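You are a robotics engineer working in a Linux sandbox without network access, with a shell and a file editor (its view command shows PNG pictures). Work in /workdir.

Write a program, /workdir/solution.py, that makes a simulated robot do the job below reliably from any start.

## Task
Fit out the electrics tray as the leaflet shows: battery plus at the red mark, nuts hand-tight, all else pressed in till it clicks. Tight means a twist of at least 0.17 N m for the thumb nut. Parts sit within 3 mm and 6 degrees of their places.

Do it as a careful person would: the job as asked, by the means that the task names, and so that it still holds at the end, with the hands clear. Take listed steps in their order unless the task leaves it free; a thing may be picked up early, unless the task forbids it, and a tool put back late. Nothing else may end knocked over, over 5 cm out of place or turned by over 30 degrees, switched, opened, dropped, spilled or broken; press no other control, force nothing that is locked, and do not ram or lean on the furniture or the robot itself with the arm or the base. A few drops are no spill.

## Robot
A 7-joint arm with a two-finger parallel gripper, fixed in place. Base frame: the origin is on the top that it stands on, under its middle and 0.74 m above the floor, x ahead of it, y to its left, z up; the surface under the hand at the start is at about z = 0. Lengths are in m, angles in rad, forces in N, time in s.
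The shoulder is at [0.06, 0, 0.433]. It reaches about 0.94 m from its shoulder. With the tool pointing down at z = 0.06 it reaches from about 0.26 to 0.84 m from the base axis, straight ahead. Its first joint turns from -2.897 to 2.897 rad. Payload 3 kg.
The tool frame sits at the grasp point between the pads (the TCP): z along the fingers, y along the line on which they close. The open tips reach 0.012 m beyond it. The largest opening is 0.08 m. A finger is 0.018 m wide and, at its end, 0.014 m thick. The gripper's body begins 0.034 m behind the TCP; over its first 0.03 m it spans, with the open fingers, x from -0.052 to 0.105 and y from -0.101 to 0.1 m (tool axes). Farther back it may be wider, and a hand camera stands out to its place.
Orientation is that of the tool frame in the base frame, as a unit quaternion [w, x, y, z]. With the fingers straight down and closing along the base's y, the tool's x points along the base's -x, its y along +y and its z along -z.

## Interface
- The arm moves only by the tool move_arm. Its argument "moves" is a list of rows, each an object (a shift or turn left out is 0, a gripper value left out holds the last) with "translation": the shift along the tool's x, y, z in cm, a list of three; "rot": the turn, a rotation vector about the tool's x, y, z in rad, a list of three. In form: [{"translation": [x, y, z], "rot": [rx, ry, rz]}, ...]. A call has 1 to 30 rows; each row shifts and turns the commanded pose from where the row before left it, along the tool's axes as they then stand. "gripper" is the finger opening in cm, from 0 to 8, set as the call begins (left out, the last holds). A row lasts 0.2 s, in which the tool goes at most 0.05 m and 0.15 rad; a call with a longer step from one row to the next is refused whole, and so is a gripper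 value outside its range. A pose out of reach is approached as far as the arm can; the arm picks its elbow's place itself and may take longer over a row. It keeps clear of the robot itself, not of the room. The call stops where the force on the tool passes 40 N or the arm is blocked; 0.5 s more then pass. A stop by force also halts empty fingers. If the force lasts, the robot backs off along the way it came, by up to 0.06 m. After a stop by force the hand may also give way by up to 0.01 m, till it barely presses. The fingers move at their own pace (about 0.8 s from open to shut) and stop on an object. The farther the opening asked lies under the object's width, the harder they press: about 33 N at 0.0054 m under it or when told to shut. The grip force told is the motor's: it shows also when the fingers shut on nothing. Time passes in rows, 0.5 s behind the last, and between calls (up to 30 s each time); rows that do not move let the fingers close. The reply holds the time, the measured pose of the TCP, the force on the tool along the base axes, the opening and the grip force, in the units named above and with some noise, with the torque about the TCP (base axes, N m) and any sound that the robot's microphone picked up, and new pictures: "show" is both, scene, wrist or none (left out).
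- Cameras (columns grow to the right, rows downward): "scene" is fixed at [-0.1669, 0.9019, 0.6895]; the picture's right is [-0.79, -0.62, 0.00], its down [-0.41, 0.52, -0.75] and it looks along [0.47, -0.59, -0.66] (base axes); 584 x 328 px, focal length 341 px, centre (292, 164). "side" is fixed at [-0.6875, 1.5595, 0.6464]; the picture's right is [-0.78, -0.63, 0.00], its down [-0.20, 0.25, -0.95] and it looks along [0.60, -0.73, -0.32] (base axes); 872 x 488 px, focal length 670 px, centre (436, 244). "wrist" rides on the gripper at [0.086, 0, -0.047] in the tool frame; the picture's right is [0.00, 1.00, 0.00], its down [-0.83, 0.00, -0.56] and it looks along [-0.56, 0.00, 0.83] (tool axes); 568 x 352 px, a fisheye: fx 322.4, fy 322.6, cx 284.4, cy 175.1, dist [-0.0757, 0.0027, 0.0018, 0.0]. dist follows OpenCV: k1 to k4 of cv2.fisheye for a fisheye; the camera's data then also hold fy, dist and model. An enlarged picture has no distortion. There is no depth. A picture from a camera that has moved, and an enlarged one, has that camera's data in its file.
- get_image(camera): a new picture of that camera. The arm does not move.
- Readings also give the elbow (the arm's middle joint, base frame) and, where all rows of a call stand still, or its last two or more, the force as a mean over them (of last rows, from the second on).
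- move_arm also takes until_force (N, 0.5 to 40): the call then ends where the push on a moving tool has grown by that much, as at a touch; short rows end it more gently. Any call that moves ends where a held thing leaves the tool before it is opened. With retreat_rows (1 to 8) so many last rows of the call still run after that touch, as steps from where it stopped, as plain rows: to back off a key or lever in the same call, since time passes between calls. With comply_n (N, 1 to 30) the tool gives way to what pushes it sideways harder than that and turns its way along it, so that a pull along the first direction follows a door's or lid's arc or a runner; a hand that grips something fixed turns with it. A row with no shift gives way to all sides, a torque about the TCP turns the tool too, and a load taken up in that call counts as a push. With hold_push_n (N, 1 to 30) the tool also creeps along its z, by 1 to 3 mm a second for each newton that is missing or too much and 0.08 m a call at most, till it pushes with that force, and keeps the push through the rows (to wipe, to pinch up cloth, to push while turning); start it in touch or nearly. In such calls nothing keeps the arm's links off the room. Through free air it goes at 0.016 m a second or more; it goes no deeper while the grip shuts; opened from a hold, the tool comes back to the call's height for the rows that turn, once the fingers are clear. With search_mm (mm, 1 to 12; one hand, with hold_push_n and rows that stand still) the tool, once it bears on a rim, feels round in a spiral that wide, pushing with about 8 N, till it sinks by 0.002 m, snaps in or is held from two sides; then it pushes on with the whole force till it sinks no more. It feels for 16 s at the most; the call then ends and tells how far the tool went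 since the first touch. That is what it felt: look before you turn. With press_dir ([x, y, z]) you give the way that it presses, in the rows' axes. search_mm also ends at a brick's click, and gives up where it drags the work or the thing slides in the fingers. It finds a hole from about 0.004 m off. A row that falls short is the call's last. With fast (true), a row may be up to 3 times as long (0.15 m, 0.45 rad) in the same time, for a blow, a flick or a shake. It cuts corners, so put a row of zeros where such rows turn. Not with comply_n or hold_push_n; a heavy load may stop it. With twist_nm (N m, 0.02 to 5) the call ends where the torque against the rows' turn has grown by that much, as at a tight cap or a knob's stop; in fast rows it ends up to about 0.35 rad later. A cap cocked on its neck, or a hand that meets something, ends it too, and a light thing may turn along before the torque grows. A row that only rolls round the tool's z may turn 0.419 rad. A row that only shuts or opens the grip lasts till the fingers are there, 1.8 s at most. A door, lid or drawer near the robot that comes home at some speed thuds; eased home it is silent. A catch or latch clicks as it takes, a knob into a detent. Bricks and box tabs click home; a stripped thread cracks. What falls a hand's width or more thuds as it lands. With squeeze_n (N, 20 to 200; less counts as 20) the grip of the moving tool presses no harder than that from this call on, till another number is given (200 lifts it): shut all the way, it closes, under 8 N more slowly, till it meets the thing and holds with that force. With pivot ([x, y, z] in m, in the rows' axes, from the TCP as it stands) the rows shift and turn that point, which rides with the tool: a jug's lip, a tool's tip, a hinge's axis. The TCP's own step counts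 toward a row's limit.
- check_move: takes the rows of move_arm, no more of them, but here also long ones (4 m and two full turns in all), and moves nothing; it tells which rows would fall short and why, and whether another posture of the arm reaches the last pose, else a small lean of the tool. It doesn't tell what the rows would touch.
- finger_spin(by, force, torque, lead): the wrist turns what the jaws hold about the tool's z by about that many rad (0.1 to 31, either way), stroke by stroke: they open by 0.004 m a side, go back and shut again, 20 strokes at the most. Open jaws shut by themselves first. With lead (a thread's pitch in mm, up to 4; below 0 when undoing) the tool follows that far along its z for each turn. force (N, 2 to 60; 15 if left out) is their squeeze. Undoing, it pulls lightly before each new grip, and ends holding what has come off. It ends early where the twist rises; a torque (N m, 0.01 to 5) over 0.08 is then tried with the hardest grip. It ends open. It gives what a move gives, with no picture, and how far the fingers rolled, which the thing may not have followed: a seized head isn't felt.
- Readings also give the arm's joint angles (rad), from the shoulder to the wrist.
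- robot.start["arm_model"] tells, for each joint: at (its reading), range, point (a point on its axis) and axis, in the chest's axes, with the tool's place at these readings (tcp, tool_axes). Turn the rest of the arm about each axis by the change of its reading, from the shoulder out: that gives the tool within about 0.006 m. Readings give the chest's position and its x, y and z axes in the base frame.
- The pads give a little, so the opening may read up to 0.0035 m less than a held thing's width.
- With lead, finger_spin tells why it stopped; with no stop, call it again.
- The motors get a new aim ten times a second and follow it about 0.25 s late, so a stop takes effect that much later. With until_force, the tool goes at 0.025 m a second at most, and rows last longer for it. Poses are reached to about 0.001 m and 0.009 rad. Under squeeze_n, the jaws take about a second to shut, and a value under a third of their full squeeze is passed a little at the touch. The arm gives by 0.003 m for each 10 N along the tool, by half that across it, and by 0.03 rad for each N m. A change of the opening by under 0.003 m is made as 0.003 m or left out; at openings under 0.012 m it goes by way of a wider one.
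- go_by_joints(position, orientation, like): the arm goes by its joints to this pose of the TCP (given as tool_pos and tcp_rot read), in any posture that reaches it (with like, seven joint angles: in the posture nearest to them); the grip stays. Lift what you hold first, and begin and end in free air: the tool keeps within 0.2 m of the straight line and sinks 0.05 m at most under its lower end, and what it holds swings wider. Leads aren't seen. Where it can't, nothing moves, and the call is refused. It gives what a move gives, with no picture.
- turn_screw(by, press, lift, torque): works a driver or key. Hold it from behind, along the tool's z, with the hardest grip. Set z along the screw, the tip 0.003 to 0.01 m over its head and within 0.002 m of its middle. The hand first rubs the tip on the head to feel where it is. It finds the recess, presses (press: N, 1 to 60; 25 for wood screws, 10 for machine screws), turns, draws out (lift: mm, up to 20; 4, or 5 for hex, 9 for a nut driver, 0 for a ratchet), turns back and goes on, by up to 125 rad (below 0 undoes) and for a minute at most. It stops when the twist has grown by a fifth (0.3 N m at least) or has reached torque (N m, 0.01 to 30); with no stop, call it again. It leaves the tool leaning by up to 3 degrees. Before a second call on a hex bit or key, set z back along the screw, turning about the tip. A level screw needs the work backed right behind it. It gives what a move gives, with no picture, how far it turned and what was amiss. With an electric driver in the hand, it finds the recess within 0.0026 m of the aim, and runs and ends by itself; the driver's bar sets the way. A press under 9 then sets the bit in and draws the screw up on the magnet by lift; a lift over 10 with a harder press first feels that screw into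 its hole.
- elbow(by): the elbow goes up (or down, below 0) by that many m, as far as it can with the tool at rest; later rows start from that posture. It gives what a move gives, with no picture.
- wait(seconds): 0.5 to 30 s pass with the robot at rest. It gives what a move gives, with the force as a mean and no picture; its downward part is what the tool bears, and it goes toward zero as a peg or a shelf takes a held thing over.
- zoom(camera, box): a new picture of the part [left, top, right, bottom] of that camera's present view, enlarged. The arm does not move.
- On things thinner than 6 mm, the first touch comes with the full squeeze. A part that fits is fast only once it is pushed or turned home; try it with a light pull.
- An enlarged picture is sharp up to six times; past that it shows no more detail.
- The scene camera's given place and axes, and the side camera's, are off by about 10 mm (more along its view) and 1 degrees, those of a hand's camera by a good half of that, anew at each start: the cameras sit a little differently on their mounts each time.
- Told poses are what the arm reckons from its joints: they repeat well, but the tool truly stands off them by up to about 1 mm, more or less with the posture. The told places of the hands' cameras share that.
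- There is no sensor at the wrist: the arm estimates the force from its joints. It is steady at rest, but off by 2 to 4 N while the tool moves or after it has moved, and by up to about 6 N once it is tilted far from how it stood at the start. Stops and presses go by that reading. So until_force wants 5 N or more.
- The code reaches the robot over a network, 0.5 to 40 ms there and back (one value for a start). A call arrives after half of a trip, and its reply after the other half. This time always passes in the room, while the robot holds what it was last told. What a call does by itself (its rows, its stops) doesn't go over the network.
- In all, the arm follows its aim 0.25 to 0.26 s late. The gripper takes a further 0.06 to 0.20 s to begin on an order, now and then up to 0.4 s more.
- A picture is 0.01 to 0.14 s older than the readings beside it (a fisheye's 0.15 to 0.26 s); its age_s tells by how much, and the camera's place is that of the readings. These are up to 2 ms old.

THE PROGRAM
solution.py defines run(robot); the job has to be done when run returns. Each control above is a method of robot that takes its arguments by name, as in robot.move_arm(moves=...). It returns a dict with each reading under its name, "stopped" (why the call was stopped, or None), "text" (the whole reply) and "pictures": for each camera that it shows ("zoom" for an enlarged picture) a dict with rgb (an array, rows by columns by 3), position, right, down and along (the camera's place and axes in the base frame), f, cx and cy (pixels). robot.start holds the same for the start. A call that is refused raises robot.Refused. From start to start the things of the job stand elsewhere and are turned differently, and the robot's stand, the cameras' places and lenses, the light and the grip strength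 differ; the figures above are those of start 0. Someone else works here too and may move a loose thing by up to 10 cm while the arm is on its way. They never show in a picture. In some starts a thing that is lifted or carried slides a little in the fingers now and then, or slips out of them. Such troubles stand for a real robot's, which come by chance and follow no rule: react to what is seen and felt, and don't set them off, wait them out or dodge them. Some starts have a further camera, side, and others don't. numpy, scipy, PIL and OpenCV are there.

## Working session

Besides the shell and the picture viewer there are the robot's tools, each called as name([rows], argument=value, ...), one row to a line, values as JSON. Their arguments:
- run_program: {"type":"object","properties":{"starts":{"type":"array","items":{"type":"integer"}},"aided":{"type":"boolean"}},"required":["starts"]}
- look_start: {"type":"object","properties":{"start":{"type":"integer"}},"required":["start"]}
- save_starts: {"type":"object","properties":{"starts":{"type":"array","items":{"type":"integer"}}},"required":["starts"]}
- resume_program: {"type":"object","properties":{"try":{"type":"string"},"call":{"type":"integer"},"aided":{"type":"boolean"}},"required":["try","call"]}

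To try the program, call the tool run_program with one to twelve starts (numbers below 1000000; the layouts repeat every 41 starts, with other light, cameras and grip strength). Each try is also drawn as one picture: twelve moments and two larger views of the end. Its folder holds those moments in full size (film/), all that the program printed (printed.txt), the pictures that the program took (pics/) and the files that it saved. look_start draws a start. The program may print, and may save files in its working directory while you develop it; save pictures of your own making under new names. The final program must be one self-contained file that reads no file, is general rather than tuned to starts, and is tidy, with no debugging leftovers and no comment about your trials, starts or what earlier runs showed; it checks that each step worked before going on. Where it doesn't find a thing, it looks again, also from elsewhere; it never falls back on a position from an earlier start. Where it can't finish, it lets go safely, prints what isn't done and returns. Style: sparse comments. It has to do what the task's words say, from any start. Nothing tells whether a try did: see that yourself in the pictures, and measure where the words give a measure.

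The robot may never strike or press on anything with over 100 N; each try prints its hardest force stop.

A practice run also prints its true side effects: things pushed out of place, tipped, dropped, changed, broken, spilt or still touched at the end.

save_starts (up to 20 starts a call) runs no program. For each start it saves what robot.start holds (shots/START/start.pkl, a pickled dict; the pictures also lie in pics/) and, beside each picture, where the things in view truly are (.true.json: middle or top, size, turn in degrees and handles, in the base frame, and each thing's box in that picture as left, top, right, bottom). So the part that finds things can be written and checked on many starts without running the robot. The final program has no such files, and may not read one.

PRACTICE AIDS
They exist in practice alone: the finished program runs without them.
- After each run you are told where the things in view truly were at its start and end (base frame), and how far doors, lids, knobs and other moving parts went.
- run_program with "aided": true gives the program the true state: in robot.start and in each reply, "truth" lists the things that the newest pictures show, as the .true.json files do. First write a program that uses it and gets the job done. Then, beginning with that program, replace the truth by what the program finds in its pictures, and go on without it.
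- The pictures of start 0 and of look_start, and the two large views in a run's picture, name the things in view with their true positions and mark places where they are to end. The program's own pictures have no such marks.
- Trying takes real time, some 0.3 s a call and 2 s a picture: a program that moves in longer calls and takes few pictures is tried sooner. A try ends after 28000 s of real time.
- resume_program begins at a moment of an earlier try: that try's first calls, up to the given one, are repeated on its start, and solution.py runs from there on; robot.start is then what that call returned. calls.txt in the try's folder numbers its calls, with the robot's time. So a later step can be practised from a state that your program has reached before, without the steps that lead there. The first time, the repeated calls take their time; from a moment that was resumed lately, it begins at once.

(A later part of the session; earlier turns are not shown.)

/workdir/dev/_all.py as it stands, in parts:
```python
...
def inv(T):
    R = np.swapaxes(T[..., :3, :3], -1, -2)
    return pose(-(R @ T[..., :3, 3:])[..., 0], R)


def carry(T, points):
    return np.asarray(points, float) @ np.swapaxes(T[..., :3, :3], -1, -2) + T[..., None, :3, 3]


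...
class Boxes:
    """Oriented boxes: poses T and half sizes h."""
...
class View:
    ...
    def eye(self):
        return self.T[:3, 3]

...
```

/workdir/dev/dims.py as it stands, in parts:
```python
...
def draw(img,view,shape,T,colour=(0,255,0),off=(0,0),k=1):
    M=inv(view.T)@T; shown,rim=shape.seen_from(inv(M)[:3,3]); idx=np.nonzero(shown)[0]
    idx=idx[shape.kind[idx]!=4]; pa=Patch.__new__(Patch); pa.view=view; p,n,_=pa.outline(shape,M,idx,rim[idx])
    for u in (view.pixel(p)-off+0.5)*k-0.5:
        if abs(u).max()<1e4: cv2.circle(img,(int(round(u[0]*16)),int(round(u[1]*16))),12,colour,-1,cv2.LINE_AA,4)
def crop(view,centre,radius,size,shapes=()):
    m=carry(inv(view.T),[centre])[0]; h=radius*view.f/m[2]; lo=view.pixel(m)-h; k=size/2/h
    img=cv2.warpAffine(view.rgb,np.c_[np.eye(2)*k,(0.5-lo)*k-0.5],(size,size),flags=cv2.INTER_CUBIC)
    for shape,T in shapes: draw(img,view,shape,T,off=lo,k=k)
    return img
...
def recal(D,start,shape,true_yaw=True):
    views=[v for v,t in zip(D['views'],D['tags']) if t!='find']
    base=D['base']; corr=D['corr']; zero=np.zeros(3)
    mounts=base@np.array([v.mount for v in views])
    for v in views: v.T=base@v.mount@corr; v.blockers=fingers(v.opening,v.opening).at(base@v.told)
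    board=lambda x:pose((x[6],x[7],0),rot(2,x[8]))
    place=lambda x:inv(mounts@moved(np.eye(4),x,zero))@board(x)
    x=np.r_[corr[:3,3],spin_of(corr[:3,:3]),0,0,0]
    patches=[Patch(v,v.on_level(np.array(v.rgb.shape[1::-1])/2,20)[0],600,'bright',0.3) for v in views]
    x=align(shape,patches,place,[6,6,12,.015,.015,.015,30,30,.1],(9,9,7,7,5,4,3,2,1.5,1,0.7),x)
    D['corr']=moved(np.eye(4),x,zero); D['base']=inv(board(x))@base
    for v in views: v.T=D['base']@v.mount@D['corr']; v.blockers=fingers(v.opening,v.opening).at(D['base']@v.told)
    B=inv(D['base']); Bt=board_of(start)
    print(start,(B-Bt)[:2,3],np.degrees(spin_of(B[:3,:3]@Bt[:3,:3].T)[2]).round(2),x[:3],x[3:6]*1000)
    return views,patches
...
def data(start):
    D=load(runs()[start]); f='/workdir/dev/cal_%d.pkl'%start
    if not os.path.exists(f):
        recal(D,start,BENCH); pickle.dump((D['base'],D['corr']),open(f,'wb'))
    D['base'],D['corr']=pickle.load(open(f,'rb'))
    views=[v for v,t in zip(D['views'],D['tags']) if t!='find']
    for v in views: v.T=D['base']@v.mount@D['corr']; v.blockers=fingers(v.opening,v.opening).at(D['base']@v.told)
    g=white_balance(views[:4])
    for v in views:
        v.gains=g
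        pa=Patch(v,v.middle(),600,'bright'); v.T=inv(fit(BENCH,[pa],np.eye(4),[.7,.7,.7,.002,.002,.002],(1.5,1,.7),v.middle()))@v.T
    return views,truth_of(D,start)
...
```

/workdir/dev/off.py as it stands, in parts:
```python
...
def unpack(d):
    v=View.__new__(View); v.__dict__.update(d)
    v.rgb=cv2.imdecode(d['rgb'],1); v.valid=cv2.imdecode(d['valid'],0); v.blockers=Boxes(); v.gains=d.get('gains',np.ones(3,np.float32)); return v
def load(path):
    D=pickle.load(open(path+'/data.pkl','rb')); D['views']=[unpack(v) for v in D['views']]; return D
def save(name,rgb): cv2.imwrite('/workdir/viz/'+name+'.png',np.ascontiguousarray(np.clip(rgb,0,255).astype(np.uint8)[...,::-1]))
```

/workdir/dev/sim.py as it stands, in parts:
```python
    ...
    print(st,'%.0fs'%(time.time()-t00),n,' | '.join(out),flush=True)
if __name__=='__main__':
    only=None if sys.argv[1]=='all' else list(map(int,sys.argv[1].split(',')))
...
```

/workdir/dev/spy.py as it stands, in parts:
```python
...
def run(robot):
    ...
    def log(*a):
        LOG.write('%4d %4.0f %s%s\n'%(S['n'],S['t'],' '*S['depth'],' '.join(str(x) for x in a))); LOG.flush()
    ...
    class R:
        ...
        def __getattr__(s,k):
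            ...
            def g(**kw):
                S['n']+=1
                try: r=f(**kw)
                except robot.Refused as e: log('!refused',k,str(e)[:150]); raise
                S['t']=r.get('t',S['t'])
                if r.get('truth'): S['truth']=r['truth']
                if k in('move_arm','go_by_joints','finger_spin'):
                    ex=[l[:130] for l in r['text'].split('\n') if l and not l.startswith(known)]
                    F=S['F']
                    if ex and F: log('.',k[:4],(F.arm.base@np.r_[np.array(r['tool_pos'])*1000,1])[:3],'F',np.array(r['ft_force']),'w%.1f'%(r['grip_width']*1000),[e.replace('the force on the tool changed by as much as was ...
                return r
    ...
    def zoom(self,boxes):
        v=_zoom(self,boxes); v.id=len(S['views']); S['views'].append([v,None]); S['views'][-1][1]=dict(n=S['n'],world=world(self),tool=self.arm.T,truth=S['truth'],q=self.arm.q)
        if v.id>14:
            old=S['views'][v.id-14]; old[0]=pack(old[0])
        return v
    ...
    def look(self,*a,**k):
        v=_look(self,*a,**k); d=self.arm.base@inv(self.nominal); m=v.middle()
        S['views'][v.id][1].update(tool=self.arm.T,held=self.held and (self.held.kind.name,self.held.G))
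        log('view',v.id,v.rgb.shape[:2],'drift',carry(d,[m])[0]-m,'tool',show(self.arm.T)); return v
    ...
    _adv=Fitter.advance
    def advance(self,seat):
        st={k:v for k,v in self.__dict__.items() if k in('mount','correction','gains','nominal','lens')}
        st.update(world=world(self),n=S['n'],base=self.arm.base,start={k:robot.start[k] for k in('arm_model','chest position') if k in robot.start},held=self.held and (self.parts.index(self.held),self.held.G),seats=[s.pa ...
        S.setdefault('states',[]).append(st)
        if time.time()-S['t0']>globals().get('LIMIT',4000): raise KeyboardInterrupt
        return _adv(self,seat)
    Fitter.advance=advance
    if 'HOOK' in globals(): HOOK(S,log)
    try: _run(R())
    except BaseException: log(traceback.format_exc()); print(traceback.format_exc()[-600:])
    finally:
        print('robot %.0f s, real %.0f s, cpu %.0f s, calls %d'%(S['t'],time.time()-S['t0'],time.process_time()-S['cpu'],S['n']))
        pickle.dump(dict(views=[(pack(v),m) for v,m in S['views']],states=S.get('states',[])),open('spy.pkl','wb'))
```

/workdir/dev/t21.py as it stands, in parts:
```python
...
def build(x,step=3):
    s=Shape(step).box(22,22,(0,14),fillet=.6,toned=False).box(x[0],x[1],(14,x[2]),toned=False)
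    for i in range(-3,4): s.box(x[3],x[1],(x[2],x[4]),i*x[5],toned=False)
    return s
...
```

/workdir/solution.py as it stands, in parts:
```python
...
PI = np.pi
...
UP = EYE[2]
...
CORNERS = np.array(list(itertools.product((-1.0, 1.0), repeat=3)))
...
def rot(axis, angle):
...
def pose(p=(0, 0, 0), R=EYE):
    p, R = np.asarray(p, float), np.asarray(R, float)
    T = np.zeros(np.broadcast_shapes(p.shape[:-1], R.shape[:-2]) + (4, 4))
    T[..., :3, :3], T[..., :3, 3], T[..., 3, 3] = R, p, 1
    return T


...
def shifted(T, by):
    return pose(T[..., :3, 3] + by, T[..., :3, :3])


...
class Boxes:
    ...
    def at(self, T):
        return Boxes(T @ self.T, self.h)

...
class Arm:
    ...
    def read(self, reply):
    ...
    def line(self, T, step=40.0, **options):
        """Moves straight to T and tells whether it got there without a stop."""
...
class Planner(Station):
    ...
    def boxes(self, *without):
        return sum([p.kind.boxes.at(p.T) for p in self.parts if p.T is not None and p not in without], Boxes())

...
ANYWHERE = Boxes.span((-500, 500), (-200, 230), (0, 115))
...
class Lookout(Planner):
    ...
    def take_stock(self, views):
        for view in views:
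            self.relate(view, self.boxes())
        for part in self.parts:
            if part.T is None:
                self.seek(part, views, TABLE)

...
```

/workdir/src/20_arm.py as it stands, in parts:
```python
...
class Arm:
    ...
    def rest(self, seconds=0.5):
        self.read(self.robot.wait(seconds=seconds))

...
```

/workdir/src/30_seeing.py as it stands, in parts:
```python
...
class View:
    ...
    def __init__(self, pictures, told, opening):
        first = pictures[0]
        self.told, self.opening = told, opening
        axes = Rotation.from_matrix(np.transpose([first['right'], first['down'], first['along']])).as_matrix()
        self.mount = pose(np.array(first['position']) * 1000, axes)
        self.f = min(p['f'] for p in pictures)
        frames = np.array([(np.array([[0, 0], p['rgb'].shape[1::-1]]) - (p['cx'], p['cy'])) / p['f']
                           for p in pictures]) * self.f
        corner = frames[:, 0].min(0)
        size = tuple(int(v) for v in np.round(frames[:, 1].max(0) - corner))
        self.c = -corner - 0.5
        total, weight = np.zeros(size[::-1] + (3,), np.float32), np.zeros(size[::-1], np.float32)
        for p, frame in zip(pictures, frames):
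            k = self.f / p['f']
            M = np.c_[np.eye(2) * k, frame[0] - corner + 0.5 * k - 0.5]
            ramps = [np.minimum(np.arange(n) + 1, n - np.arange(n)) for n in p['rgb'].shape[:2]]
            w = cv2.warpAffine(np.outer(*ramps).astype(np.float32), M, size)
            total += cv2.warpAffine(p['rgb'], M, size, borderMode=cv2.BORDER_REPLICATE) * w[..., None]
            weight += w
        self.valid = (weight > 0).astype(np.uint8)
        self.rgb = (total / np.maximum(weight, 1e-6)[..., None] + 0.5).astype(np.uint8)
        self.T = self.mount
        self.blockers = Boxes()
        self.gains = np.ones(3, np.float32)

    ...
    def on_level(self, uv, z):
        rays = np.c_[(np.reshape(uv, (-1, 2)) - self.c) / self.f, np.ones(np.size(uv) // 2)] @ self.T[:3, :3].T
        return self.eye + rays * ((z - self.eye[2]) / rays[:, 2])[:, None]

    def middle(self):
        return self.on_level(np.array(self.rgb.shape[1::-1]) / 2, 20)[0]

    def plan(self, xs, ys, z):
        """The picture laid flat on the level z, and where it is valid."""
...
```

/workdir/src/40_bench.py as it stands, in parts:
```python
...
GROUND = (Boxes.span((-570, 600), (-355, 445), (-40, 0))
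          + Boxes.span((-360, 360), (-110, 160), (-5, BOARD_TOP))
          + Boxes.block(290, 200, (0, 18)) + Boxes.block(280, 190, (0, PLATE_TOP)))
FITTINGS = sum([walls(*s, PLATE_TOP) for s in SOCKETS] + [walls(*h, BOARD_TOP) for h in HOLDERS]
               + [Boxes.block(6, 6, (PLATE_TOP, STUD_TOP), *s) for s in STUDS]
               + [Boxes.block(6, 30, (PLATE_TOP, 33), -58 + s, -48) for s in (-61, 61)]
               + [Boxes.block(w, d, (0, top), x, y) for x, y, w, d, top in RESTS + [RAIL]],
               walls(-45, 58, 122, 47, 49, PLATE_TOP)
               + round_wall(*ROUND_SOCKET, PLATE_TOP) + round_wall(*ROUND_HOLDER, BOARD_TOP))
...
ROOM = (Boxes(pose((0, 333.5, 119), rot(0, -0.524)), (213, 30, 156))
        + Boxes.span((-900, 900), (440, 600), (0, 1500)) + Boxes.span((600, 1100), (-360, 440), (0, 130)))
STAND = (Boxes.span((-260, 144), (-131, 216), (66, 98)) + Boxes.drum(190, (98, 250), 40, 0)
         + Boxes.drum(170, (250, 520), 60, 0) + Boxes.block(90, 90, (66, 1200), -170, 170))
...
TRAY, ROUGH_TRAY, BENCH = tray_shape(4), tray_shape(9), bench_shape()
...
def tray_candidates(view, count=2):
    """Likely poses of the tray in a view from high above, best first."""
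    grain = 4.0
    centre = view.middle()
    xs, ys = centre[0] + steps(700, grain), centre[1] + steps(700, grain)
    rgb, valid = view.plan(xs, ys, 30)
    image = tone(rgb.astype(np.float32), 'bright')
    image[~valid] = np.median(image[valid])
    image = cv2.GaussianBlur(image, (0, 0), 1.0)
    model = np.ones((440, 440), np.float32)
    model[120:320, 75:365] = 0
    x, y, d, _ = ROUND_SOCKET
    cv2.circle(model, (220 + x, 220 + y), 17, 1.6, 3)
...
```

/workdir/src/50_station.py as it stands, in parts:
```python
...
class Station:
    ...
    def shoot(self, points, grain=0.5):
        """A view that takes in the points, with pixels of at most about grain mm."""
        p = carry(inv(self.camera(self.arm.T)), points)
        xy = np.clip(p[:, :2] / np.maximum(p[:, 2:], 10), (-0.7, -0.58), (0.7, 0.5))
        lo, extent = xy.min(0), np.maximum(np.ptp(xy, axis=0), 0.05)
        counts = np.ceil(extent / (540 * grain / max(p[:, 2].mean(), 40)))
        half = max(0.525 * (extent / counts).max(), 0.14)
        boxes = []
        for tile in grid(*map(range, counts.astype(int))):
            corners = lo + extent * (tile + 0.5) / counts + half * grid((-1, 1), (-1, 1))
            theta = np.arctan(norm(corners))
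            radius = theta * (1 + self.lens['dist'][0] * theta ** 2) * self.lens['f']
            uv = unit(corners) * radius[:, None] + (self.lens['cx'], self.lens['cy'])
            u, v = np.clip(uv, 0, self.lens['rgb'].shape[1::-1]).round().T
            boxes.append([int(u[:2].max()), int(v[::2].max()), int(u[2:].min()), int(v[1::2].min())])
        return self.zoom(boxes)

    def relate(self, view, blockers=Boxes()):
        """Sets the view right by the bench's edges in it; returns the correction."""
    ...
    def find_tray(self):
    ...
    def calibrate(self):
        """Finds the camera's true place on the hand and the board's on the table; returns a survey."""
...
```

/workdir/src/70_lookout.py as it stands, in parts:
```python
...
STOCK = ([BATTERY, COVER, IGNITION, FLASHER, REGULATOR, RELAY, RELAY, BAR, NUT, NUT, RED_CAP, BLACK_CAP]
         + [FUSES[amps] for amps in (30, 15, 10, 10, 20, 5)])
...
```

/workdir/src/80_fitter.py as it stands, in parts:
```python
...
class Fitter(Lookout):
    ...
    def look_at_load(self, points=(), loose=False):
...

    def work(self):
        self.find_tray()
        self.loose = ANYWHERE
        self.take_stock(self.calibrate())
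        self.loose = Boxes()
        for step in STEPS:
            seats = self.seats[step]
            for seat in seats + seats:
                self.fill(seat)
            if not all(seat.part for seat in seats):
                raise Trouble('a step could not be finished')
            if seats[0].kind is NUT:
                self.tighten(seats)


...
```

```bash
cd /workdir; for s in 19 15; do echo == $s; grep -v "seek\|opening\| view \|^ *[0-9]* *[0-9]* *= True\|pick Plan\|free_spot\|release" runs/034_start$s/log.txt | cut -c1-170 | head -75; done
```

```text
== 19
  54   68 next_step <30 A fuse [288.9  46.6  11.8]> [30 A fuse -8] = Plan(6.1 30 A fuse P=[289.8  46.7  23.2]/y-175,t-5 floor w19 ) 
  59  104  sighted False Find([288.9  46.6  11.8] z[1.0, 0.07, 0.0] 0.00 free) ERR[-0.3  0.7 -0.2] tilt 89/90 moved 0.0
  59  104 = False 
  59  104 inspect <30 A fuse [288.9  46.6  11.8]>
  66  118  locate <30 A fuse [288.9  46.6  11.8]> _ 14 0.85 = Find([289.   46.7  11.3] z[1.0, 0.08, -0.0] 0.95 R) ERR[-0.2  0.7 -0.7] tilt 90/90 
  66  118 next_step <30 A fuse [289.   46.7  11.3]> [30 A fuse -8] = Plan(6.1 30 A fuse P=[289.9  46.8  22.8]/y-175,t-5 floor w19 ) 
  71  123  sighted False Find([289.   46.7  11.3] z[1.0, 0.08, -0.0] 0.00 free) ERR[-0.2  0.7 -0.7] tilt 90/90 moved 0.0
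  71  123 = False 
  71  123 inspect <30 A fuse [289.   46.7  11.3]>
  78  136  locate <30 A fuse [289.   46.7  11.3]> _ 14 0.85 = Find([289.   46.7  11.3] z[1.0, 0.08, -0.0] 0.95 R) ERR[-0.2  0.7 -0.7] tilt 90/90 
  78  136 next_step <30 A fuse [289.   46.7  11.3]> [30 A fuse -8] = Plan(6.1 30 A fuse P=[289.9  46.8  22.8]/y-175,t-5 floor w19 ) 
  83  142  sighted False Find([289.   46.7  11.3] z[1.0, 0.08, -0.0] 0.00 free) ERR[-0.2  0.7 -0.7] tilt 90/90 moved 0.0
  83  142 = False 
  83  142 inspect <30 A fuse [289.   46.7  11.3]>
  90  154  locate <30 A fuse [289.   46.7  11.3]> _ 14 0.85 = Find([289.   46.7  11.4] z[1.0, 0.08, -0.0] 0.94 R) ERR[-0.2  0.7 -0.6] tilt 90/90 
  90  154 next_step <30 A fuse [289.   46.7  11.4]> [30 A fuse -8] = Plan(6.1 30 A fuse P=[289.9  46.8  22.8]/y-175,t-5 floor w19 ) 
  95  159  sighted False Find([289.   46.7  11.4] z[1.0, 0.08, -0.0] 0.00 free) ERR[-0.2  0.7 -0.6] tilt 90/90 moved 0.0
  95  159 = False 
  95  159 inspect <30 A fuse [289.   46.7  11.4]>
 102  172  locate <30 A fuse [289.   46.7  11.4]> _ 14 0.85 = Find([289.   46.7  11.3] z[1.0, 0.08, -0.0] 0.94 R) ERR[-0.2  0.7 -0.7] tilt 90/90 
 102  172 next_step <30 A fuse [289.   46.7  11.3]> [30 A fuse -8] = Plan(6.1 30 A fuse P=[289.9  46.8  22.8]/y-175,t-5 floor w19 ) 
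 107  178  sighted False Find([289.   46.7  11.3] z[1.0, 0.08, -0.0] 0.00 free) ERR[-0.2  0.7 -0.7] tilt 90/90 moved 0.0
 107  178 = False 
 107  178 inspect <30 A fuse [289.   46.7  11.3]>
 114  189  locate <30 A fuse [289.   46.7  11.3]> _ 14 0.85 = Find([289.   46.7  11.4] z[1.0, 0.08, -0.0] 0.95 R) ERR[-0.2  0.7 -0.6] tilt 90/90 
 114  189 next_step <30 A fuse [289.   46.7  11.4]> [30 A fuse -8] = Plan(6.1 30 A fuse P=[289.9  46.8  22.8]/y-175,t-5 floor w19 ) 
 119  195  sighted False Find([289.   46.7  11.4] z[1.0, 0.08, -0.0] 0.00 free) ERR[-0.2  0.7 -0.6] tilt 90/90 moved 0.0
 119  195 = False 
 119  195 inspect <30 A fuse [289.   46.7  11.4]>
 126  206  locate <30 A fuse [289.   46.7  11.4]> _ 14 0.85 = Find([289.   46.7  11.3] z[1.0, 0.08, -0.0] 0.95 R) ERR[-0.2  0.7 -0.7] tilt 90/90 
 126  206 next_step <30 A fuse [289.   46.7  11.3]> [30 A fuse -8] = Plan(6.1 30 A fuse P=[289.9  46.8  22.8]/y-175,t-5 floor w19 ) 
 131  212  sighted False Find([289.   46.7  11.3] z[1.0, 0.08, -0.0] 0.00 free) ERR[-0.2  0.7 -0.7] tilt 90/90 moved 0.0
 131  212 = False 
 131  212 inspect <30 A fuse [289.   46.7  11.3]>
 138  223  locate <30 A fuse [289.   46.7  11.3]> _ 14 0.85 = Find([289.   46.7  11.3] z[1.0, 0.08, -0.0] 0.95 R) ERR[-0.2  0.7 -0.7] tilt 90/90 
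 138  223 next_step <30 A fuse [289.   46.7  11.3]> [30 A fuse -8] = Plan(6.1 30 A fuse P=[289.9  46.8  22.8]/y-175,t-5 floor w19 ) 
 143  229  sighted False Find([289.   46.7  11.3] z[1.0, 0.08, -0.0] 0.00 free) ERR[-0.2  0.7 -0.7] tilt 90/90 moved 0.0
 143  229 = False 
 143  229 inspect <30 A fuse [289.   46.7  11.3]>
 150  240  locate <30 A fuse [289.   46.7  11.3]> _ 14 0.85 = Find([289.   46.7  11.4] z[1.0, 0.08, -0.0] 0.95 R) ERR[-0.2  0.7 -0.6] tilt 90/90 
 150  240 next_step <30 A fuse [289.   46.7  11.4]> [30 A fuse -8] = Plan(6.1 30 A fuse P=[289.9  46.8  22.8]/y-175,t-5 floor w19 ) 
 155  246  sighted False Find([289.   46.7  11.4] z[1.0, 0.08, -0.0] 0.00 free) ERR[-0.2  0.7 -0.6] tilt 90/90 moved 0.0
 155  246 = False 
 155  246 inspect <30 A fuse [289.   46.7  11.4]>
 162  258  locate <30 A fuse [289.   46.7  11.4]> _ 14 0.85 = Find([289.   46.7  11.3] z[1.0, 0.08, -0.0] 0.95 R) ERR[-0.2  0.7 -0.7] tilt 90/90 
 162  258 next_step <30 A fuse [289.   46.7  11.3]> [30 A fuse -8] = Plan(6.1 30 A fuse P=[289.9  46.8  22.8]/y-175,t-5 floor w19 ) 
 167  264  sighted False Find([289.   46.7  11.3] z[1.0, 0.08, -0.0] 0.00 free) ERR[-0.2  0.7 -0.7] tilt 90/90 moved 0.0
 167  264 = False 
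 167  264 inspect <30 A fuse [289.   46.7  11.3]>
 174  275  locate <30 A fuse [289.   46.7  11.3]> _ 14 0.85 = Find([289.   46.7  11.4] z[1.0, 0.08, -0.0] 0.95 R) ERR[-0.2  0.7 -0.6] tilt 90/90 
 174  275 next_step <30 A fuse [289.   46.7  11.4]> [30 A fuse -8] = Plan(6.1 30 A fuse P=[289.9  46.8  22.8]/y-175,t-5 floor w19 ) 
 179  281  sighted False Find([289.   46.7  11.4] z[1.0, 0.08, -0.0] 0.00 free) ERR[-0.2  0.7 -0.6] tilt 90/90 moved 0.0
 179  281 = False 
 179  281 inspect <30 A fuse [289.   46.7  11.4]>
 186  292  locate <30 A fuse [289.   46.7  11.4]> _ 14 0.85 = Find([289.   46.7  11.4] z[1.0, 0.08, -0.0] 0.95 R) ERR[-0.2  0.7 -0.6] tilt 90/90 
 186  292 next_step <30 A fuse [289.   46.7  11.4]> [30 A fuse -8] = Plan(6.1 30 A fuse P=[289.9  46.8  22.8]/y-175,t-5 floor w19 ) 
 191  298  sighted False Find([289.   46.7  11.4] z[1.0, 0.08, -0.0] 0.00 free) ERR[-0.2  0.7 -0.6] tilt 90/90 moved 0.0
 191  298 = False 
 191  298 inspect <30 A fuse [289.   46.7  11.4]>
 198  309  locate <30 A fuse [289.   46.7  11.4]> _ 14 0.85 = Find([289.   46.7  11.4] z[1.0, 0.08, -0.0] 0.95 R) ERR[-0.2  0.7 -0.6] tilt 90/90 
 198  309 next_step <30 A fuse [289.   46.7  11.4]> [30 A fuse -8] = Plan(6.1 30 A fuse P=[289.9  46.8  22.8]/y-175,t-5 floor w19 ) 
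 203  315  sighted False Find([289.   46.7  11.4] z[1.0, 0.08, -0.0] 0.00 free) ERR[-0.2  0.7 -0.6] tilt 90/90 moved 0.0
 203  315 = False 
 203  315 inspect <30 A fuse [289.   46.7  11.4]>
 210  326  locate <30 A fuse [289.   46.7  11.4]> _ 14 0.85 = Find([289.   46.7  11.3] z[1.0, 0.08, -0.0] 0.94 R) ERR[-0.2  0.7 -0.7] tilt 90/90 
 210  326 next_step <30 A fuse [289.   46.7  11.3]> [30 A fuse -8] = Plan(6.1 30 A fuse P=[289.9  46.8  22.8]/y-175,t-5 floor w19 ) 
 215  332  sighted False Find([289.   46.7  11.3] z[1.0, 0.08, -0.0] 0.00 free) ERR[-0.2  0.7 -0.7] tilt 90/90 moved 0.0
 215  332 = False 
 215  332 inspect <30 A fuse [289.   46.7  11.3]>
 222  346  locate <30 A fuse [289.   46.7  11.3]> _ 14 0.85 = Find([289.   46.7  11.4] z[1.0, 0.08, -0.0] 0.94 R) ERR[-0.2  0.7 -0.6] tilt 90/90 
 222  346 next_step <30 A fuse [289.   46.7  11.4]> [30 A fuse -8] = Plan(6.1 30 A fuse P=[289.9  46.8  22.8]/y-175,t-5 floor w19 ) 
 227  352  sighted False Find([289.   46.7  11.4] z[1.0, 0.08, -0.0] 0.00 free) ERR[-0.2  0.7 -0.6] tilt 90/90 moved 0.0
 227  352 = False 
 227  352 inspect <30 A fuse [289.   46.7  11.4]>
 234  365  locate <30 A fuse [289.   46.7  11.4]> _ 14 0.85 = Find([289.   46.7  11.3] z[1.0, 0.08, -0.0] 0.95 R) ERR[-0.2  0.7 -0.7] tilt 90/90 
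== 15
  58   54 inspect <30 A fuse [364.   11.5   8.5]>
  64   97  locate <30 A fuse [364.   11.5   8.5]> _ 14 0.85 = Find([364.   11.4   8.6] z[0.01, 1.0, -0.0] 0.87 free) ERR[-0.1 -0.6 -0.4] tilt 90/90 
  64   97 next_step <30 A fuse [364.   11.4   8.6]> [30 A fuse -8] = Plan(6.9 30 A fuse P=[372.3  11.3  15.6]/y0,t45 floor w19 ) 
  68  103  sighted True Find([363.8  11.6  10.1] z[0.01, 1.0, 0.0] 0.83 free) ERR[-0.4 -0.4  1.1] tilt 89/90 moved 1.6
  71  108  descend [372.1  11.5  17. ]/y0,t45 [0. 0. 1.] = 0.00 
  74  112 set_down [-13.    0.    2.5]/y0,t-90 [30 A fuse -8]
  78  120  in_hand 0.76 shift [0.6 0.9 0.5] turn [-0.2  2.1  0.1] w17.9 ERR[ 0.3  0.  -0.1] tilt 89/87
  81  125   . move [-123.  -175.9   14.1] F [-0.7  1.5  2.3] w17.9 ['stopped in row 7: UF']
  82  126   . move [-123.1 -175.1   14. ] F [ 0.4  1.2 -0.1] w17.9 ['stopped in row 3: UF']
  82  126  descend [-122.6 -176.4   13.8]/y-157,t-2 = 0.50 
  85  129 next_step <30 A fuse [-122.  -175.8    2.5]> [30 A fuse -8] = Plan(5.0 30 A fuse P=[-117.7 -186.2   15.3]/y-67,t50 seat^4 w19 ) 
  90  136  sighted True Find([-122.3 -176.2    2.8] z[0.39, -0.92, -0.0] 0.87 R) ERR[-1.4 -0.1 -0.2] tilt 90/90 moved 0.6
  93  141  descend [-117.9 -186.6   15.6]/y-67,t50 [0. 0. 1.] = 0.00 
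  96  145 insert [ -8. -48.  29.]/y0,t-174 [30 A fuse -8]
 100  152  in_hand 0.84 shift [-0.5 -0.6  1.5] turn [ 0.1 -1.7  0.1] w17.9 ERR[ 1.1 -0.8 -1. ] tilt 4/6
 103  156   . move [-19.7 -47.3  56.8] F [-1.2  0.2  1.2] w17.9 ['stopped in row 8: UF']
 104  157   . move [-19.9 -47.3  56.4] F [-1.5 -0.6  1.2] w17.9 ['stopped in row 4: UF']
 104  157  descend [-20.3 -47.4  52.3]/y0,t-32 = 4.14 
 104  157  search [-20.3 -47.4  52.3]/y0,t-32 [30 A fuse -8]
 105  164   . move [-17.7 -47.3  51. ] F [-0.5  0.1  1.9] w17.9 ['the tool went since the first touch: [-0.0015, -0.0019, -0.0042]', 'stopped in row 1: it sank and bears 
 109  168 sighted False Find([ -7.2 -50.   34.4] z[-0.0, -0.0, 1.0] 0.49 R) ERR[-0.8 -1.2 -6.6] tilt 0/14 moved 3.1
 109  168 inspect <30 A fuse [ -8. -48.  36.]>
 116  175  locate <30 A fuse [ -8. -48.  36.]> _ 14 0.85 = Find([ -6.4 -49.7  40.2] z[0.15, -0.19, 0.97] 0.92 free) ERR[-0.1 -0.9 -0.8] tilt 13/14 
 116  175 finish <30 A fuse [ -6.4 -49.7  40.2]> [30 A fuse -8]
 116  175  press <30 A fuse [ -6.4 -49.7  40.2]> [30 A fuse -8]
 120  184   . move [-10.8 -45.5  55.5] F [-0.6  1.2  3.4] w0.0 ['heard: snap', 'stopped in row 21: UF']
 123  187  sighted True Find([ -7.6 -47.3  34.5] z[-0.0, -0.0, 1.0] 0.91 R) ERR[0.2 0.1 0.5] tilt 0/1 moved 1.1
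 123  187 inspect <20 A fuse [211.1 -10.   19.1]>
 130  197  locate <20 A fuse [211.1 -10.   19.1]> _ 14 0.85 = Find([211.3 -10.1  18.3] z[-0.05, 0.02, 1.0] 0.87 free) ERR[-0.1 -0.9  0.3] tilt 2/0 
 130  197 next_step <20 A fuse [211.3 -10.1  18.3]> [20 A fuse -28] = Plan(1.3 20 A fuse P=[205.3  -9.8  34.8]/y-179,t5 seat^0 w19 ) 
 135  203  sighted True Find([211.7 -10.1  19.8] z[0.09, -0.0, 1.0] 0.94 free) ERR[ 0.3 -0.9  1.8] tilt 5/0 moved 2.7
 138  208  descend [208.  -10.1  36.9]/y-180,t-3 [0. 0. 1.] = 0.00 
 141  211 insert [-28. -48.  25.]/y0,t180 [20 A fuse -28]
 146  217  in_hand 0.72 shift [0.4 0.5 0.6] turn [-0.   0.6 -0.1] w17.9 ERR[ 0.4 -0.1  0.4] tilt 0/5
 150  222   . move [-32.8 -47.4  58.7] F [-0.6  0.7 -1.1] w17.9 ['stopped in row 9: UF']
 151  223   . move [-32.8 -47.4  57.9] F [0.6 1.3 1.5] w17.9 ['stopped in row 4: UF']
 151  223  descend [-33.2 -47.5  51.3]/y-180,t1 = 6.62 
 151  223  search [-33.2 -47.5  51.3]/y-180,t1 [20 A fuse -28]
 152  230   . move [-31.6 -47.7  55.8] F [ 1.3 -0.7  0.7] w17.9 ['the tool went since the first touch: [-0.0012, -0.0008, -0.0012]', 'stopped in row 1: it sank and bears 
 157  235 sighted False Find([-27.1 -47.9  39.2] z[-0.0, 0.0, 1.0] 0.55 R) ERR[-0.2  1.6 -1.8] tilt 0/14 moved 0.7
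 157  235 inspect <20 A fuse [-26.6 -47.9  38.9]>
 163  242  locate <20 A fuse [-26.6 -47.9  38.9]> _ 14 0.85 = Find([-27.4 -50.   40.1] z[0.07, -0.24, 0.97] 0.83 free) ERR[-0.6 -0.5 -0.9] tilt 14/14 
 163  242 finish <20 A fuse [-27.4 -50.   40.1]> [20 A fuse -28]
 163  242  press <20 A fuse [-27.4 -50.   40.1]> [20 A fuse -28]
 167  251   . move [-29.6 -44.5  55.3] F [ 1.6 -5.1 22.3] w0.0 ['heard: snap']
 170  253  sighted True Find([-28.8 -48.3  34.4] z[-0.0, 0.0, 1.0] 0.88 R) ERR[-1.2 -0.9  0.4] tilt 0/1 moved 1.0
 170  253 inspect <10 A fuse [ 116.  -113.8    7.5]>
 177  264  locate <10 A fuse [ 116.  -113.8    7.5]> _ 14 0.85 = Find([ 115.9 -113.5    7.2] z[-0.0, -0.83, -0.56] 0.89 free) ERR[-0.1 -0.4  0.2] tilt 124/124 
 177  264 next_step <10 A fuse [ 115.9 -113.5    7.2]> [10 A fuse -48] = Plan(6.4 10 A fuse P=[ 115.8 -121.7   15.5]/y-90,t40 floor w19 ) 
 181  273  sighted True Find([ 115.9 -113.     8. ] z[-0.0, -0.84, -0.54] 0.89 free) ERR[-0.1  0.1  1. ] tilt 122/124 moved 1.1
 185  278  descend [ 115.9 -121.1   16.4]/y-89,t39 [0. 0. 1.] = 0.00 
 188  282 set_down [-13.    0.    2.5]/y0,t-90 [10 A fuse -48]
 192  288  in_hand 0.77 shift [0.4 0.8 0.7] turn [-0.2  2.2  0.1] w17.9 ERR[ 0.  -0.1 -0.3] tilt 91/91
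 196  293   . move [-119.6 -178.6   15.4] F [-0.2  0.9  1.8] w17.9 ['stopped in row 7: UF']
 197  294   . move [-119.9 -178.5   15.4] F [-0.8  1.1  1.6] w17.9 ['stopped in row 3: UF']
 197  294  descend [-118.7 -179.2   15.3]/y-179,t4 = 0.17 
 200  297 next_step <10 A fuse [-117.6 -179.3    2.5]> [10 A fuse -48] = Plan(4.3 10 A fuse P=[-126.3 -179.3   15.5]/y-180,t45 seat^6 w19 ) 
 205  302  sighted True Find([-117.5 -179.4    2.6] z[-1.0, -0.0, -0.0] 0.98 R) ERR[-0.9 -0.5 -0.4] tilt 90/90 moved 0.2
 208  306  descend [-126.2 -179.4   15.6]/y-179,t45 [0. 0. 1.] = 0.00 
 211  310 insert [-48. -48.  31.]/y0,t180 [10 A fuse -48]
 215  317 !insert error OpenCV(4.12.0) /io/opencv/modules/imgproc/src/resize.cpp:4211: error: (-215:Assertion failed) inv_scale_x > 0 in function 'resize'

 215  317 Traceback (most recent call last):
  File "solution.py", line 2471, in run
    try: _run(R())
         ~~~~^^^^^
  File "solution.py", line 2361, in run
    fitter.work()
    ~~~~~~~~~~~^^
  File "solution.py", line 2348, in work
    self.fill(seat)
    ~~~~~~~~~^^^^^^
  File "solution.py", line 2325, in fill
    self.advance(seat)
    ~~~~~~~~~~~~^^^^^^
```

```bash
cd /workdir/dev; cat > sv.py <<'E'
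# sv.py run ids... : contact sheet of spy views with overlays
from dims import *
KINDS={k.name:k for k in STOCK}
def spy(run):
    D=pickle.load(open(glob.glob('/workdir/runs/%s/spy.pkl'%run)[0],'rb')); return D
def getview(D,i):
    d,m=D['views'][i]; v=unpack(d); v.blockers=Boxes(*d['blockers']); v.meta=m; return v
if __name__=='__main__':
    D=spy(sys.argv[1]); ims=[]; size=int(os.environ.get('SZ',480)); ov=int(os.environ.get('OV',1))
    for a in sys.argv[2:]:
        i,*rest=a.split(':'); v=getview(D,int(i)); m=v.meta; shapes=[]
        if m.get('find'): shapes.append((KINDS[m['find'][0]].shape,m['find'][1]))
        if 'G2' in m: shapes.append((KINDS[m['held'][0]].shape,m['tool']@inv(m['G2'])))
        if ov>1: shapes.append((BENCH,np.eye(4)))
        if not ov: shapes=[]
        if rest:
            r=list(map(float,rest[0].split(',')))
            c=np.array(r[:3]) if len(r)>1 else carry(shapes[0][1],[(0,0,9)])[0] if shapes else m['tool'][:3,3]
            img=crop(v,c,r[-1],size,shapes)
        else:
            k=size/max(v.rgb.shape[:2]); img=cv2.resize(v.rgb,None,fx=k,fy=k,interpolation=cv2.INTER_AREA)
            for s,T in shapes: draw(img,v,s,T,k=k)
            img=np.pad(img,((0,size-img.shape[0]),(0,size-img.shape[1]),(0,0)))
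        cv2.putText(img,a,(5,18),0,0.6,(255,255,0),2); ims.append(img)
    n=int(os.environ.get('COLS',3)); ims+= [ims[0]*0]*(-len(ims)%n)
    save('a',np.vstack([np.hstack(ims[i:i+n]) for i in range(0,len(ims),n)]))
E
grep " view \|insert\|press " ../runs/034_start15/log.txt | sed -n 1,24p | cut -c1-120; OV=0 python3 sv.py 034_start15 23:-28,-48,45,35 24:-28,-48,40,30 25:-28,-48,40,30 26:-28,-48,40,30 16:-8,-48,45,35 18:-8,-48,40,30
```

```text
  61   89  view 12 (568, 568) drift [ 0.3 -0.6 -0.2] tool [354.7  14.6 102.1]/y-180,t-5
  64   97  view 13 (568, 568) drift [ 0.3 -0.4  0.2] tool [375.9  35.5  99.9]/y59,t2
  68  103  view 14 (568, 568) drift [ 0.7 -0.4  0.2] tool [372.9  11.5  45.7]/y0,t45
  78  120  view 15 (568, 568) drift [ 0. -0.  0.] tool [-122.9 -176.5   33.2]/y-157,t0
  90  136  view 16 (568, 568) drift [ 0.  -0.1 -0. ] tool [-117.7 -186.3   55.4]/y-67,t50
  96  145 insert [ -8. -48.  29.]/y0,t-174 [30 A fuse -8]
 100  152  view 17 (568, 568) drift [ 0.2 -0.2 -0.4] tool [-19.6 -48.1  68.5]/y0,t-33
 109  168 view 18 (568, 568) drift [-0.1 -0.2 -0.2] tool [-18.  -47.1  88.6]/y0,t-33
 113  171  view 19 (568, 568) drift [-0.2 -0.3  0. ] tool [  1.1 -48.9 133.8]/y-1,t-5
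 116  175  view 20 (568, 568) drift [ 0.2 -0.3 -0.1] tool [-13.5 -55.5 133.8]/y-121,t-5
 116  175  press <30 A fuse [ -6.4 -49.7  40.2]> [30 A fuse -8]
 123  187  view 21 (568, 568) drift [-0.2 -0.4 -0.5] tool [-11.3 -46.   91.8]/y-120,t0
 127  192  view 22 (568, 568) drift [ 0.6 -0.2  0.2] tool [206.2 -17.9 116.8]/y-120,t-5
 130  197  view 23 (568, 568) drift [ 0.3 -0.4  0.1] tool [206.   -1.7 115.9]/y-240,t-5
 135  203  view 24 (568, 568) drift [ 0.4 -0.3  0.1] tool [205.9  -9.9  75.4]/y-180,t5
 141  211 insert [-28. -48.  25.]/y0,t180 [20 A fuse -28]
 146  217  view 25 (568, 568) drift [ 0.1 -0.3 -0.2] tool [-33.2 -47.6  72.2]/y-180,t2
 157  235 view 26 (568, 568) drift [0.2 0.  0.1] tool [-31.2 -47.3  93.5]/y-180,t1
 160  237  view 27 (568, 568) drift [ 0.1  0.1 -0.2] tool [-36.  -47.3 136.2]/y-180,t-5
 163  242  view 28 (568, 568) drift [ 0.1 -0.3  0.1] tool [-22.4 -56.9 136.4]/y-60,t-5
 163  242  press <20 A fuse [-27.4 -50.   40.1]> [20 A fuse -28]
 170  253  view 29 (568, 568) drift [-0.1  0.1  0. ] tool [-28.8 -47.7  83. ]/y-15,t0
 174  258  view 30 (568, 568) drift [ 0.3  0.1 -0.1] tool [ 126.  -119.5   99. ]/y-15,t-5
 177  264  view 31 (568, 568) drift [ 0.4 -0.1 -0.2] tool [ 109.  -123.    99.6]/y-135,t-5
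```

```bash
cd /workdir/dev; OV=0 python3 sv.py 034_start15 25:-28,-48,45,35 26:-28,-48,40,30 27:-28,-48,40,30 28:-28,-48,40,30 17:-8,-48,45,35 20:-8,-48,40,30
```

```text
(no output)
```

View /workdir/viz/a.png

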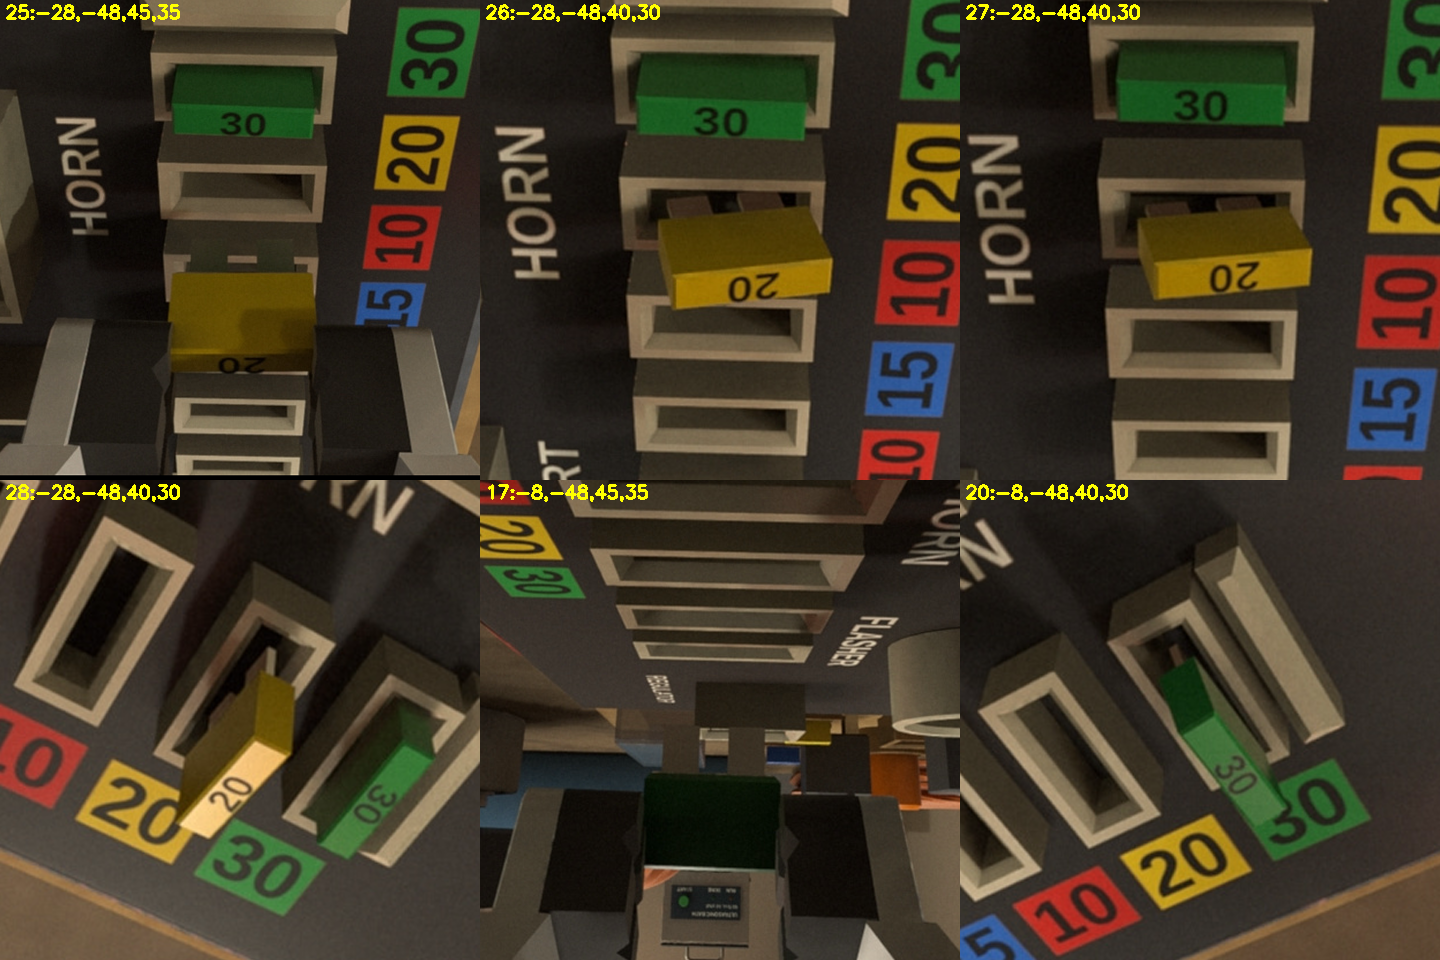

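```bash
cd /workdir; ls runs/034_start15 | head; sed -n '138,153p' runs/034_start15/calls.txt | cut -c1-150; grep -c . runs/034_start17/calls.txt;  sed -n '66,76p' runs/034_start17/calls.txt | cut -c1-150
```

```text
calls.txt
film
film.png
log.txt
pics
printed.txt
solution.py
spy.pkl
138 207.7 s move_arm
139 208.6 s move_arm
140 210.3 s move_arm
141 211.4 s move_arm
142 213.0 s go_by_joints
143 214.5 s go_by_joints
144 215.7 s go_by_joints
145 216.7 s wait
146 216.7 s zoom
147 217.5 s move_arm
148 218.6 s move_arm
149 219.3 s move_arm
150 221.6 s move_arm
151 222.9 s move_arm
152 230.3 s move_arm
153 231.0 s move_arm
414
66 102.0 s move_arm
67 103.8 s move_arm
68 104.8 s move_arm
69 108.0 s go_by_joints
70 111.2 s go_by_joints
71 115.4 s go_by_joints
72 116.4 s wait
73 116.4 s zoom
74 117.3 s move_arm
75 118.4 s move_arm
76 120.1 s move_arm
```

```bash
cd /workdir; python3 - <<'E'
p='dev/spy.py'; s=open(p).read()
s=s.replace('''                S['n']+=1
                try: r=f(**kw)
                except robot.Refused as e: log('!refused',k,str(e)[:150]); raise
''','''                try: r=f(**kw)
                except robot.Refused as e: log('!refused',k,str(e)[:150]); raise
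                S['n']+=1
''')
s=s.replace('''    if 'HOOK' in globals(): HOOK(S,log)
''','''    if 'STATE' in globals():
        st=STATE; S['n']=st['call']
        R.start={**st['start'],**robot.start,'pictures':{'wrist':st['lens']}}
        def prepare(F):
            for k in('mount','correction','gains','nominal'): setattr(F,k,st[k])
            F.arm.base=F.nominal; F.stand=STAND.at(F.nominal); F.fixed=GROUND+FITTINGS+ROOM+F.stand; F.arm.base=st['base']
            for p,(name,T,seated,sure) in zip(F.parts,st['world']): p.T=T; p.sure=sure; p.last=None if T is None else p.kind.middle(T)
            for s,i in zip(F.seats,st['seats']):
                if i is not None: s.part=F.parts[i]; s.part.seat=s
            if st['held']: F.held=F.parts[st['held'][0]]; F.held.G=st['held'][1]; F.held.T=None; F.load=F.held.kind.boxes.at(inv(F.held.G))
            if 'EXPERIMENT' in globals():
                EXPERIMENT(F,log,S); raise KeyboardInterrupt
        Fitter.prepare=prepare
    if 'HOOK' in globals(): HOOK(S,log)
''')
s=s.replace("    except BaseException: log(","    except KeyboardInterrupt: pass\n    except BaseException: log(")
s=s.replace("seats=[s.part and self.parts.index(s.part) for s in self.seats]","seats=[self.parts.index(s.part) if s.part else None for s in self.seats]")
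open(p,'w').write(s)
p='src/80_fitter.py'; s=open(p).read()
s=s.replace('''    def work(self):
        self.find_tray()
        self.loose = ANYWHERE
        self.take_stock(self.calibrate())
        self.loose = Boxes()
''','''    def prepare(self):
        self.find_tray()
        self.loose = ANYWHERE
        self.take_stock(self.calibrate())
        self.loose = Boxes()

    def work(self):
        self.prepare()
''')
open(p,'w').write(s)
p='src/50_station.py'; s=open(p).read()
s=s.replace('''        return self.zoom(boxes)

    def relate''','''        view = self.zoom(boxes)
        view.middle = np.mean(points, 0)
        return view

    def relate''')
s=s.replace("view.middle()","view.middle")
open(p,'w').write(s)
for p in ('src/47_search.py','src/40_bench.py'):
    s=open(p).read()
    s=s.replace("    centre = view.middle()\n","    centre = view.on_level(np.array(view.rgb.shape[1::-1]) / 2, 20)[0]\n").replace("view.middle()","view.middle")
    open(p,'w').write(s)
p='src/30_seeing.py'; s=open(p).read()
s=s.replace('''    def middle(self):
        return self.on_level(np.array(self.rgb.shape[1::-1]) / 2, 20)[0]

''','')
s=s.replace('''        self.T = self.mount
''','''        self.T, self.middle = self.mount, None
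''')
open(p,'w').write(s)
p='dev/dims.py'; s=open(p).read()
s=s.replace("        v.gains=g\n","        v.gains=g; v.middle=v.on_level(np.array(v.rgb.shape[1::-1])/2,20)[0]\n").replace("v.middle()","v.middle")
open(p,'w').write(s)
E
grep -n "middle()" src/*.py
cat > dev/resume.py <<'E'
# resume.py run call [experiment.py] : builds solution.py that goes on from that call
import sys,pickle,base64,os,glob,zlib,numpy as np
run,call=sys.argv[1],int(sys.argv[2])
D=pickle.load(open('/workdir/runs/%s/spy.pkl'%run,'rb'))
st=dict([s for s in D['states'] if s['n']<=call+int(os.environ.get('SLACK',0))][-1]); st['call']=call
print('state of call',st['n'],'next',[s['n'] for s in D['states'] if s['n']>call][:2])
if st['n']<call:
    ms=[m for v,m in D['views'] if st['n']<m['n']<=call+int(os.environ.get('SLACK',0))]
    if ms:
        m=ms[-1]; st['world']=m['world']; st['held']=None
        if m.get('held'): st['held']=([i for i,w in enumerate(m['world']) if w[1] is None and w[0]==m['held'][0]][0],m.get('G2',m['held'][1]))
st['lens']=dict(st['lens']); st['lens']['rgb']=np.zeros_like(st['lens']['rgb'])
open('/tmp/state.py','w').write('\nimport pickle,base64,zlib\nSTATE=pickle.loads(zlib.decompress(base64.b64decode(%r)))\n'%base64.b64encode(zlib.compress(pickle.dumps(st))))
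os.system('/workdir/dev/build.sh /tmp/state.py %s dev/spy.py'%' '.join(os.path.abspath(a) for a in sys.argv[3:]))
E
cat > dev/x.py <<'E'

def EXPERIMENT(F,log,S):
    arm=F.arm; part=F.held; seat=[s for s in F.seats if s.kind is part.kind][0]
    F.look_at_load(seat.T[:3,3]+CORNERS*(30,30,0)+UP*10)
    T=arm.T@inv(part.G); end=pose(seat.T[:3,3],rot(2,PI*(T[0,0]<0))); P=end@part.G
    def profile(dx,dy,low,fmax=14):
        Q=shifted(P,(dx,dy,0)); bias=np.zeros(3)
        for h in (19,16,14,12.5,11.5):
            arm.line(shifted(Q,UP*h+bias)); bias+=0.8*(Q[:3,3]-arm.T[:3,3])*(1,1,0)*(h<19)
        out=[]; arm.sounds.clear(); f0=arm.force
        for h in np.arange(10.5,low,-1.0):
            arm.line(shifted(Q,UP*h+bias)); e=arm.T[:3,3]-P[:3,3]; f=arm.force-f0
            out.append('%.1f(%.1f,%.1f):%.0f%s'%(e[2],e[0],e[1],f[2],'*' if arm.sounds else ''))
            if f[2]>fmax or arm.sounds: break
        log('dx,dy',dx,dy,*out)
        if not arm.sounds:
            arm.line(shifted(Q,UP*21),4); F.look_at_load(seat.T[:3,3]+CORNERS*(30,30,0)+UP*10)
    for d in ((0,0),(0.7,0),(-0.7,0),(0,0.7),(0,-0.7),(1.5,0),(-1.5,0),(0,1.5),(0,-1.5),(2.3,0),(0,2.3),(-2.3,0),(0,-2.3)):
        profile(*d,2.6,5)
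        P=end@part.G
        if arm.sounds: return
    profile(0,0,-6,20)
E
python3 dev/resume.py 034_start15 146 dev/x.py; (for i in $(seq 12); do sleep 10; top -bn1 | head -12 | tail -6; done > /tmp/top.txt 2>&1 &)
```

```text
state of call 130 next [157, 163]
```

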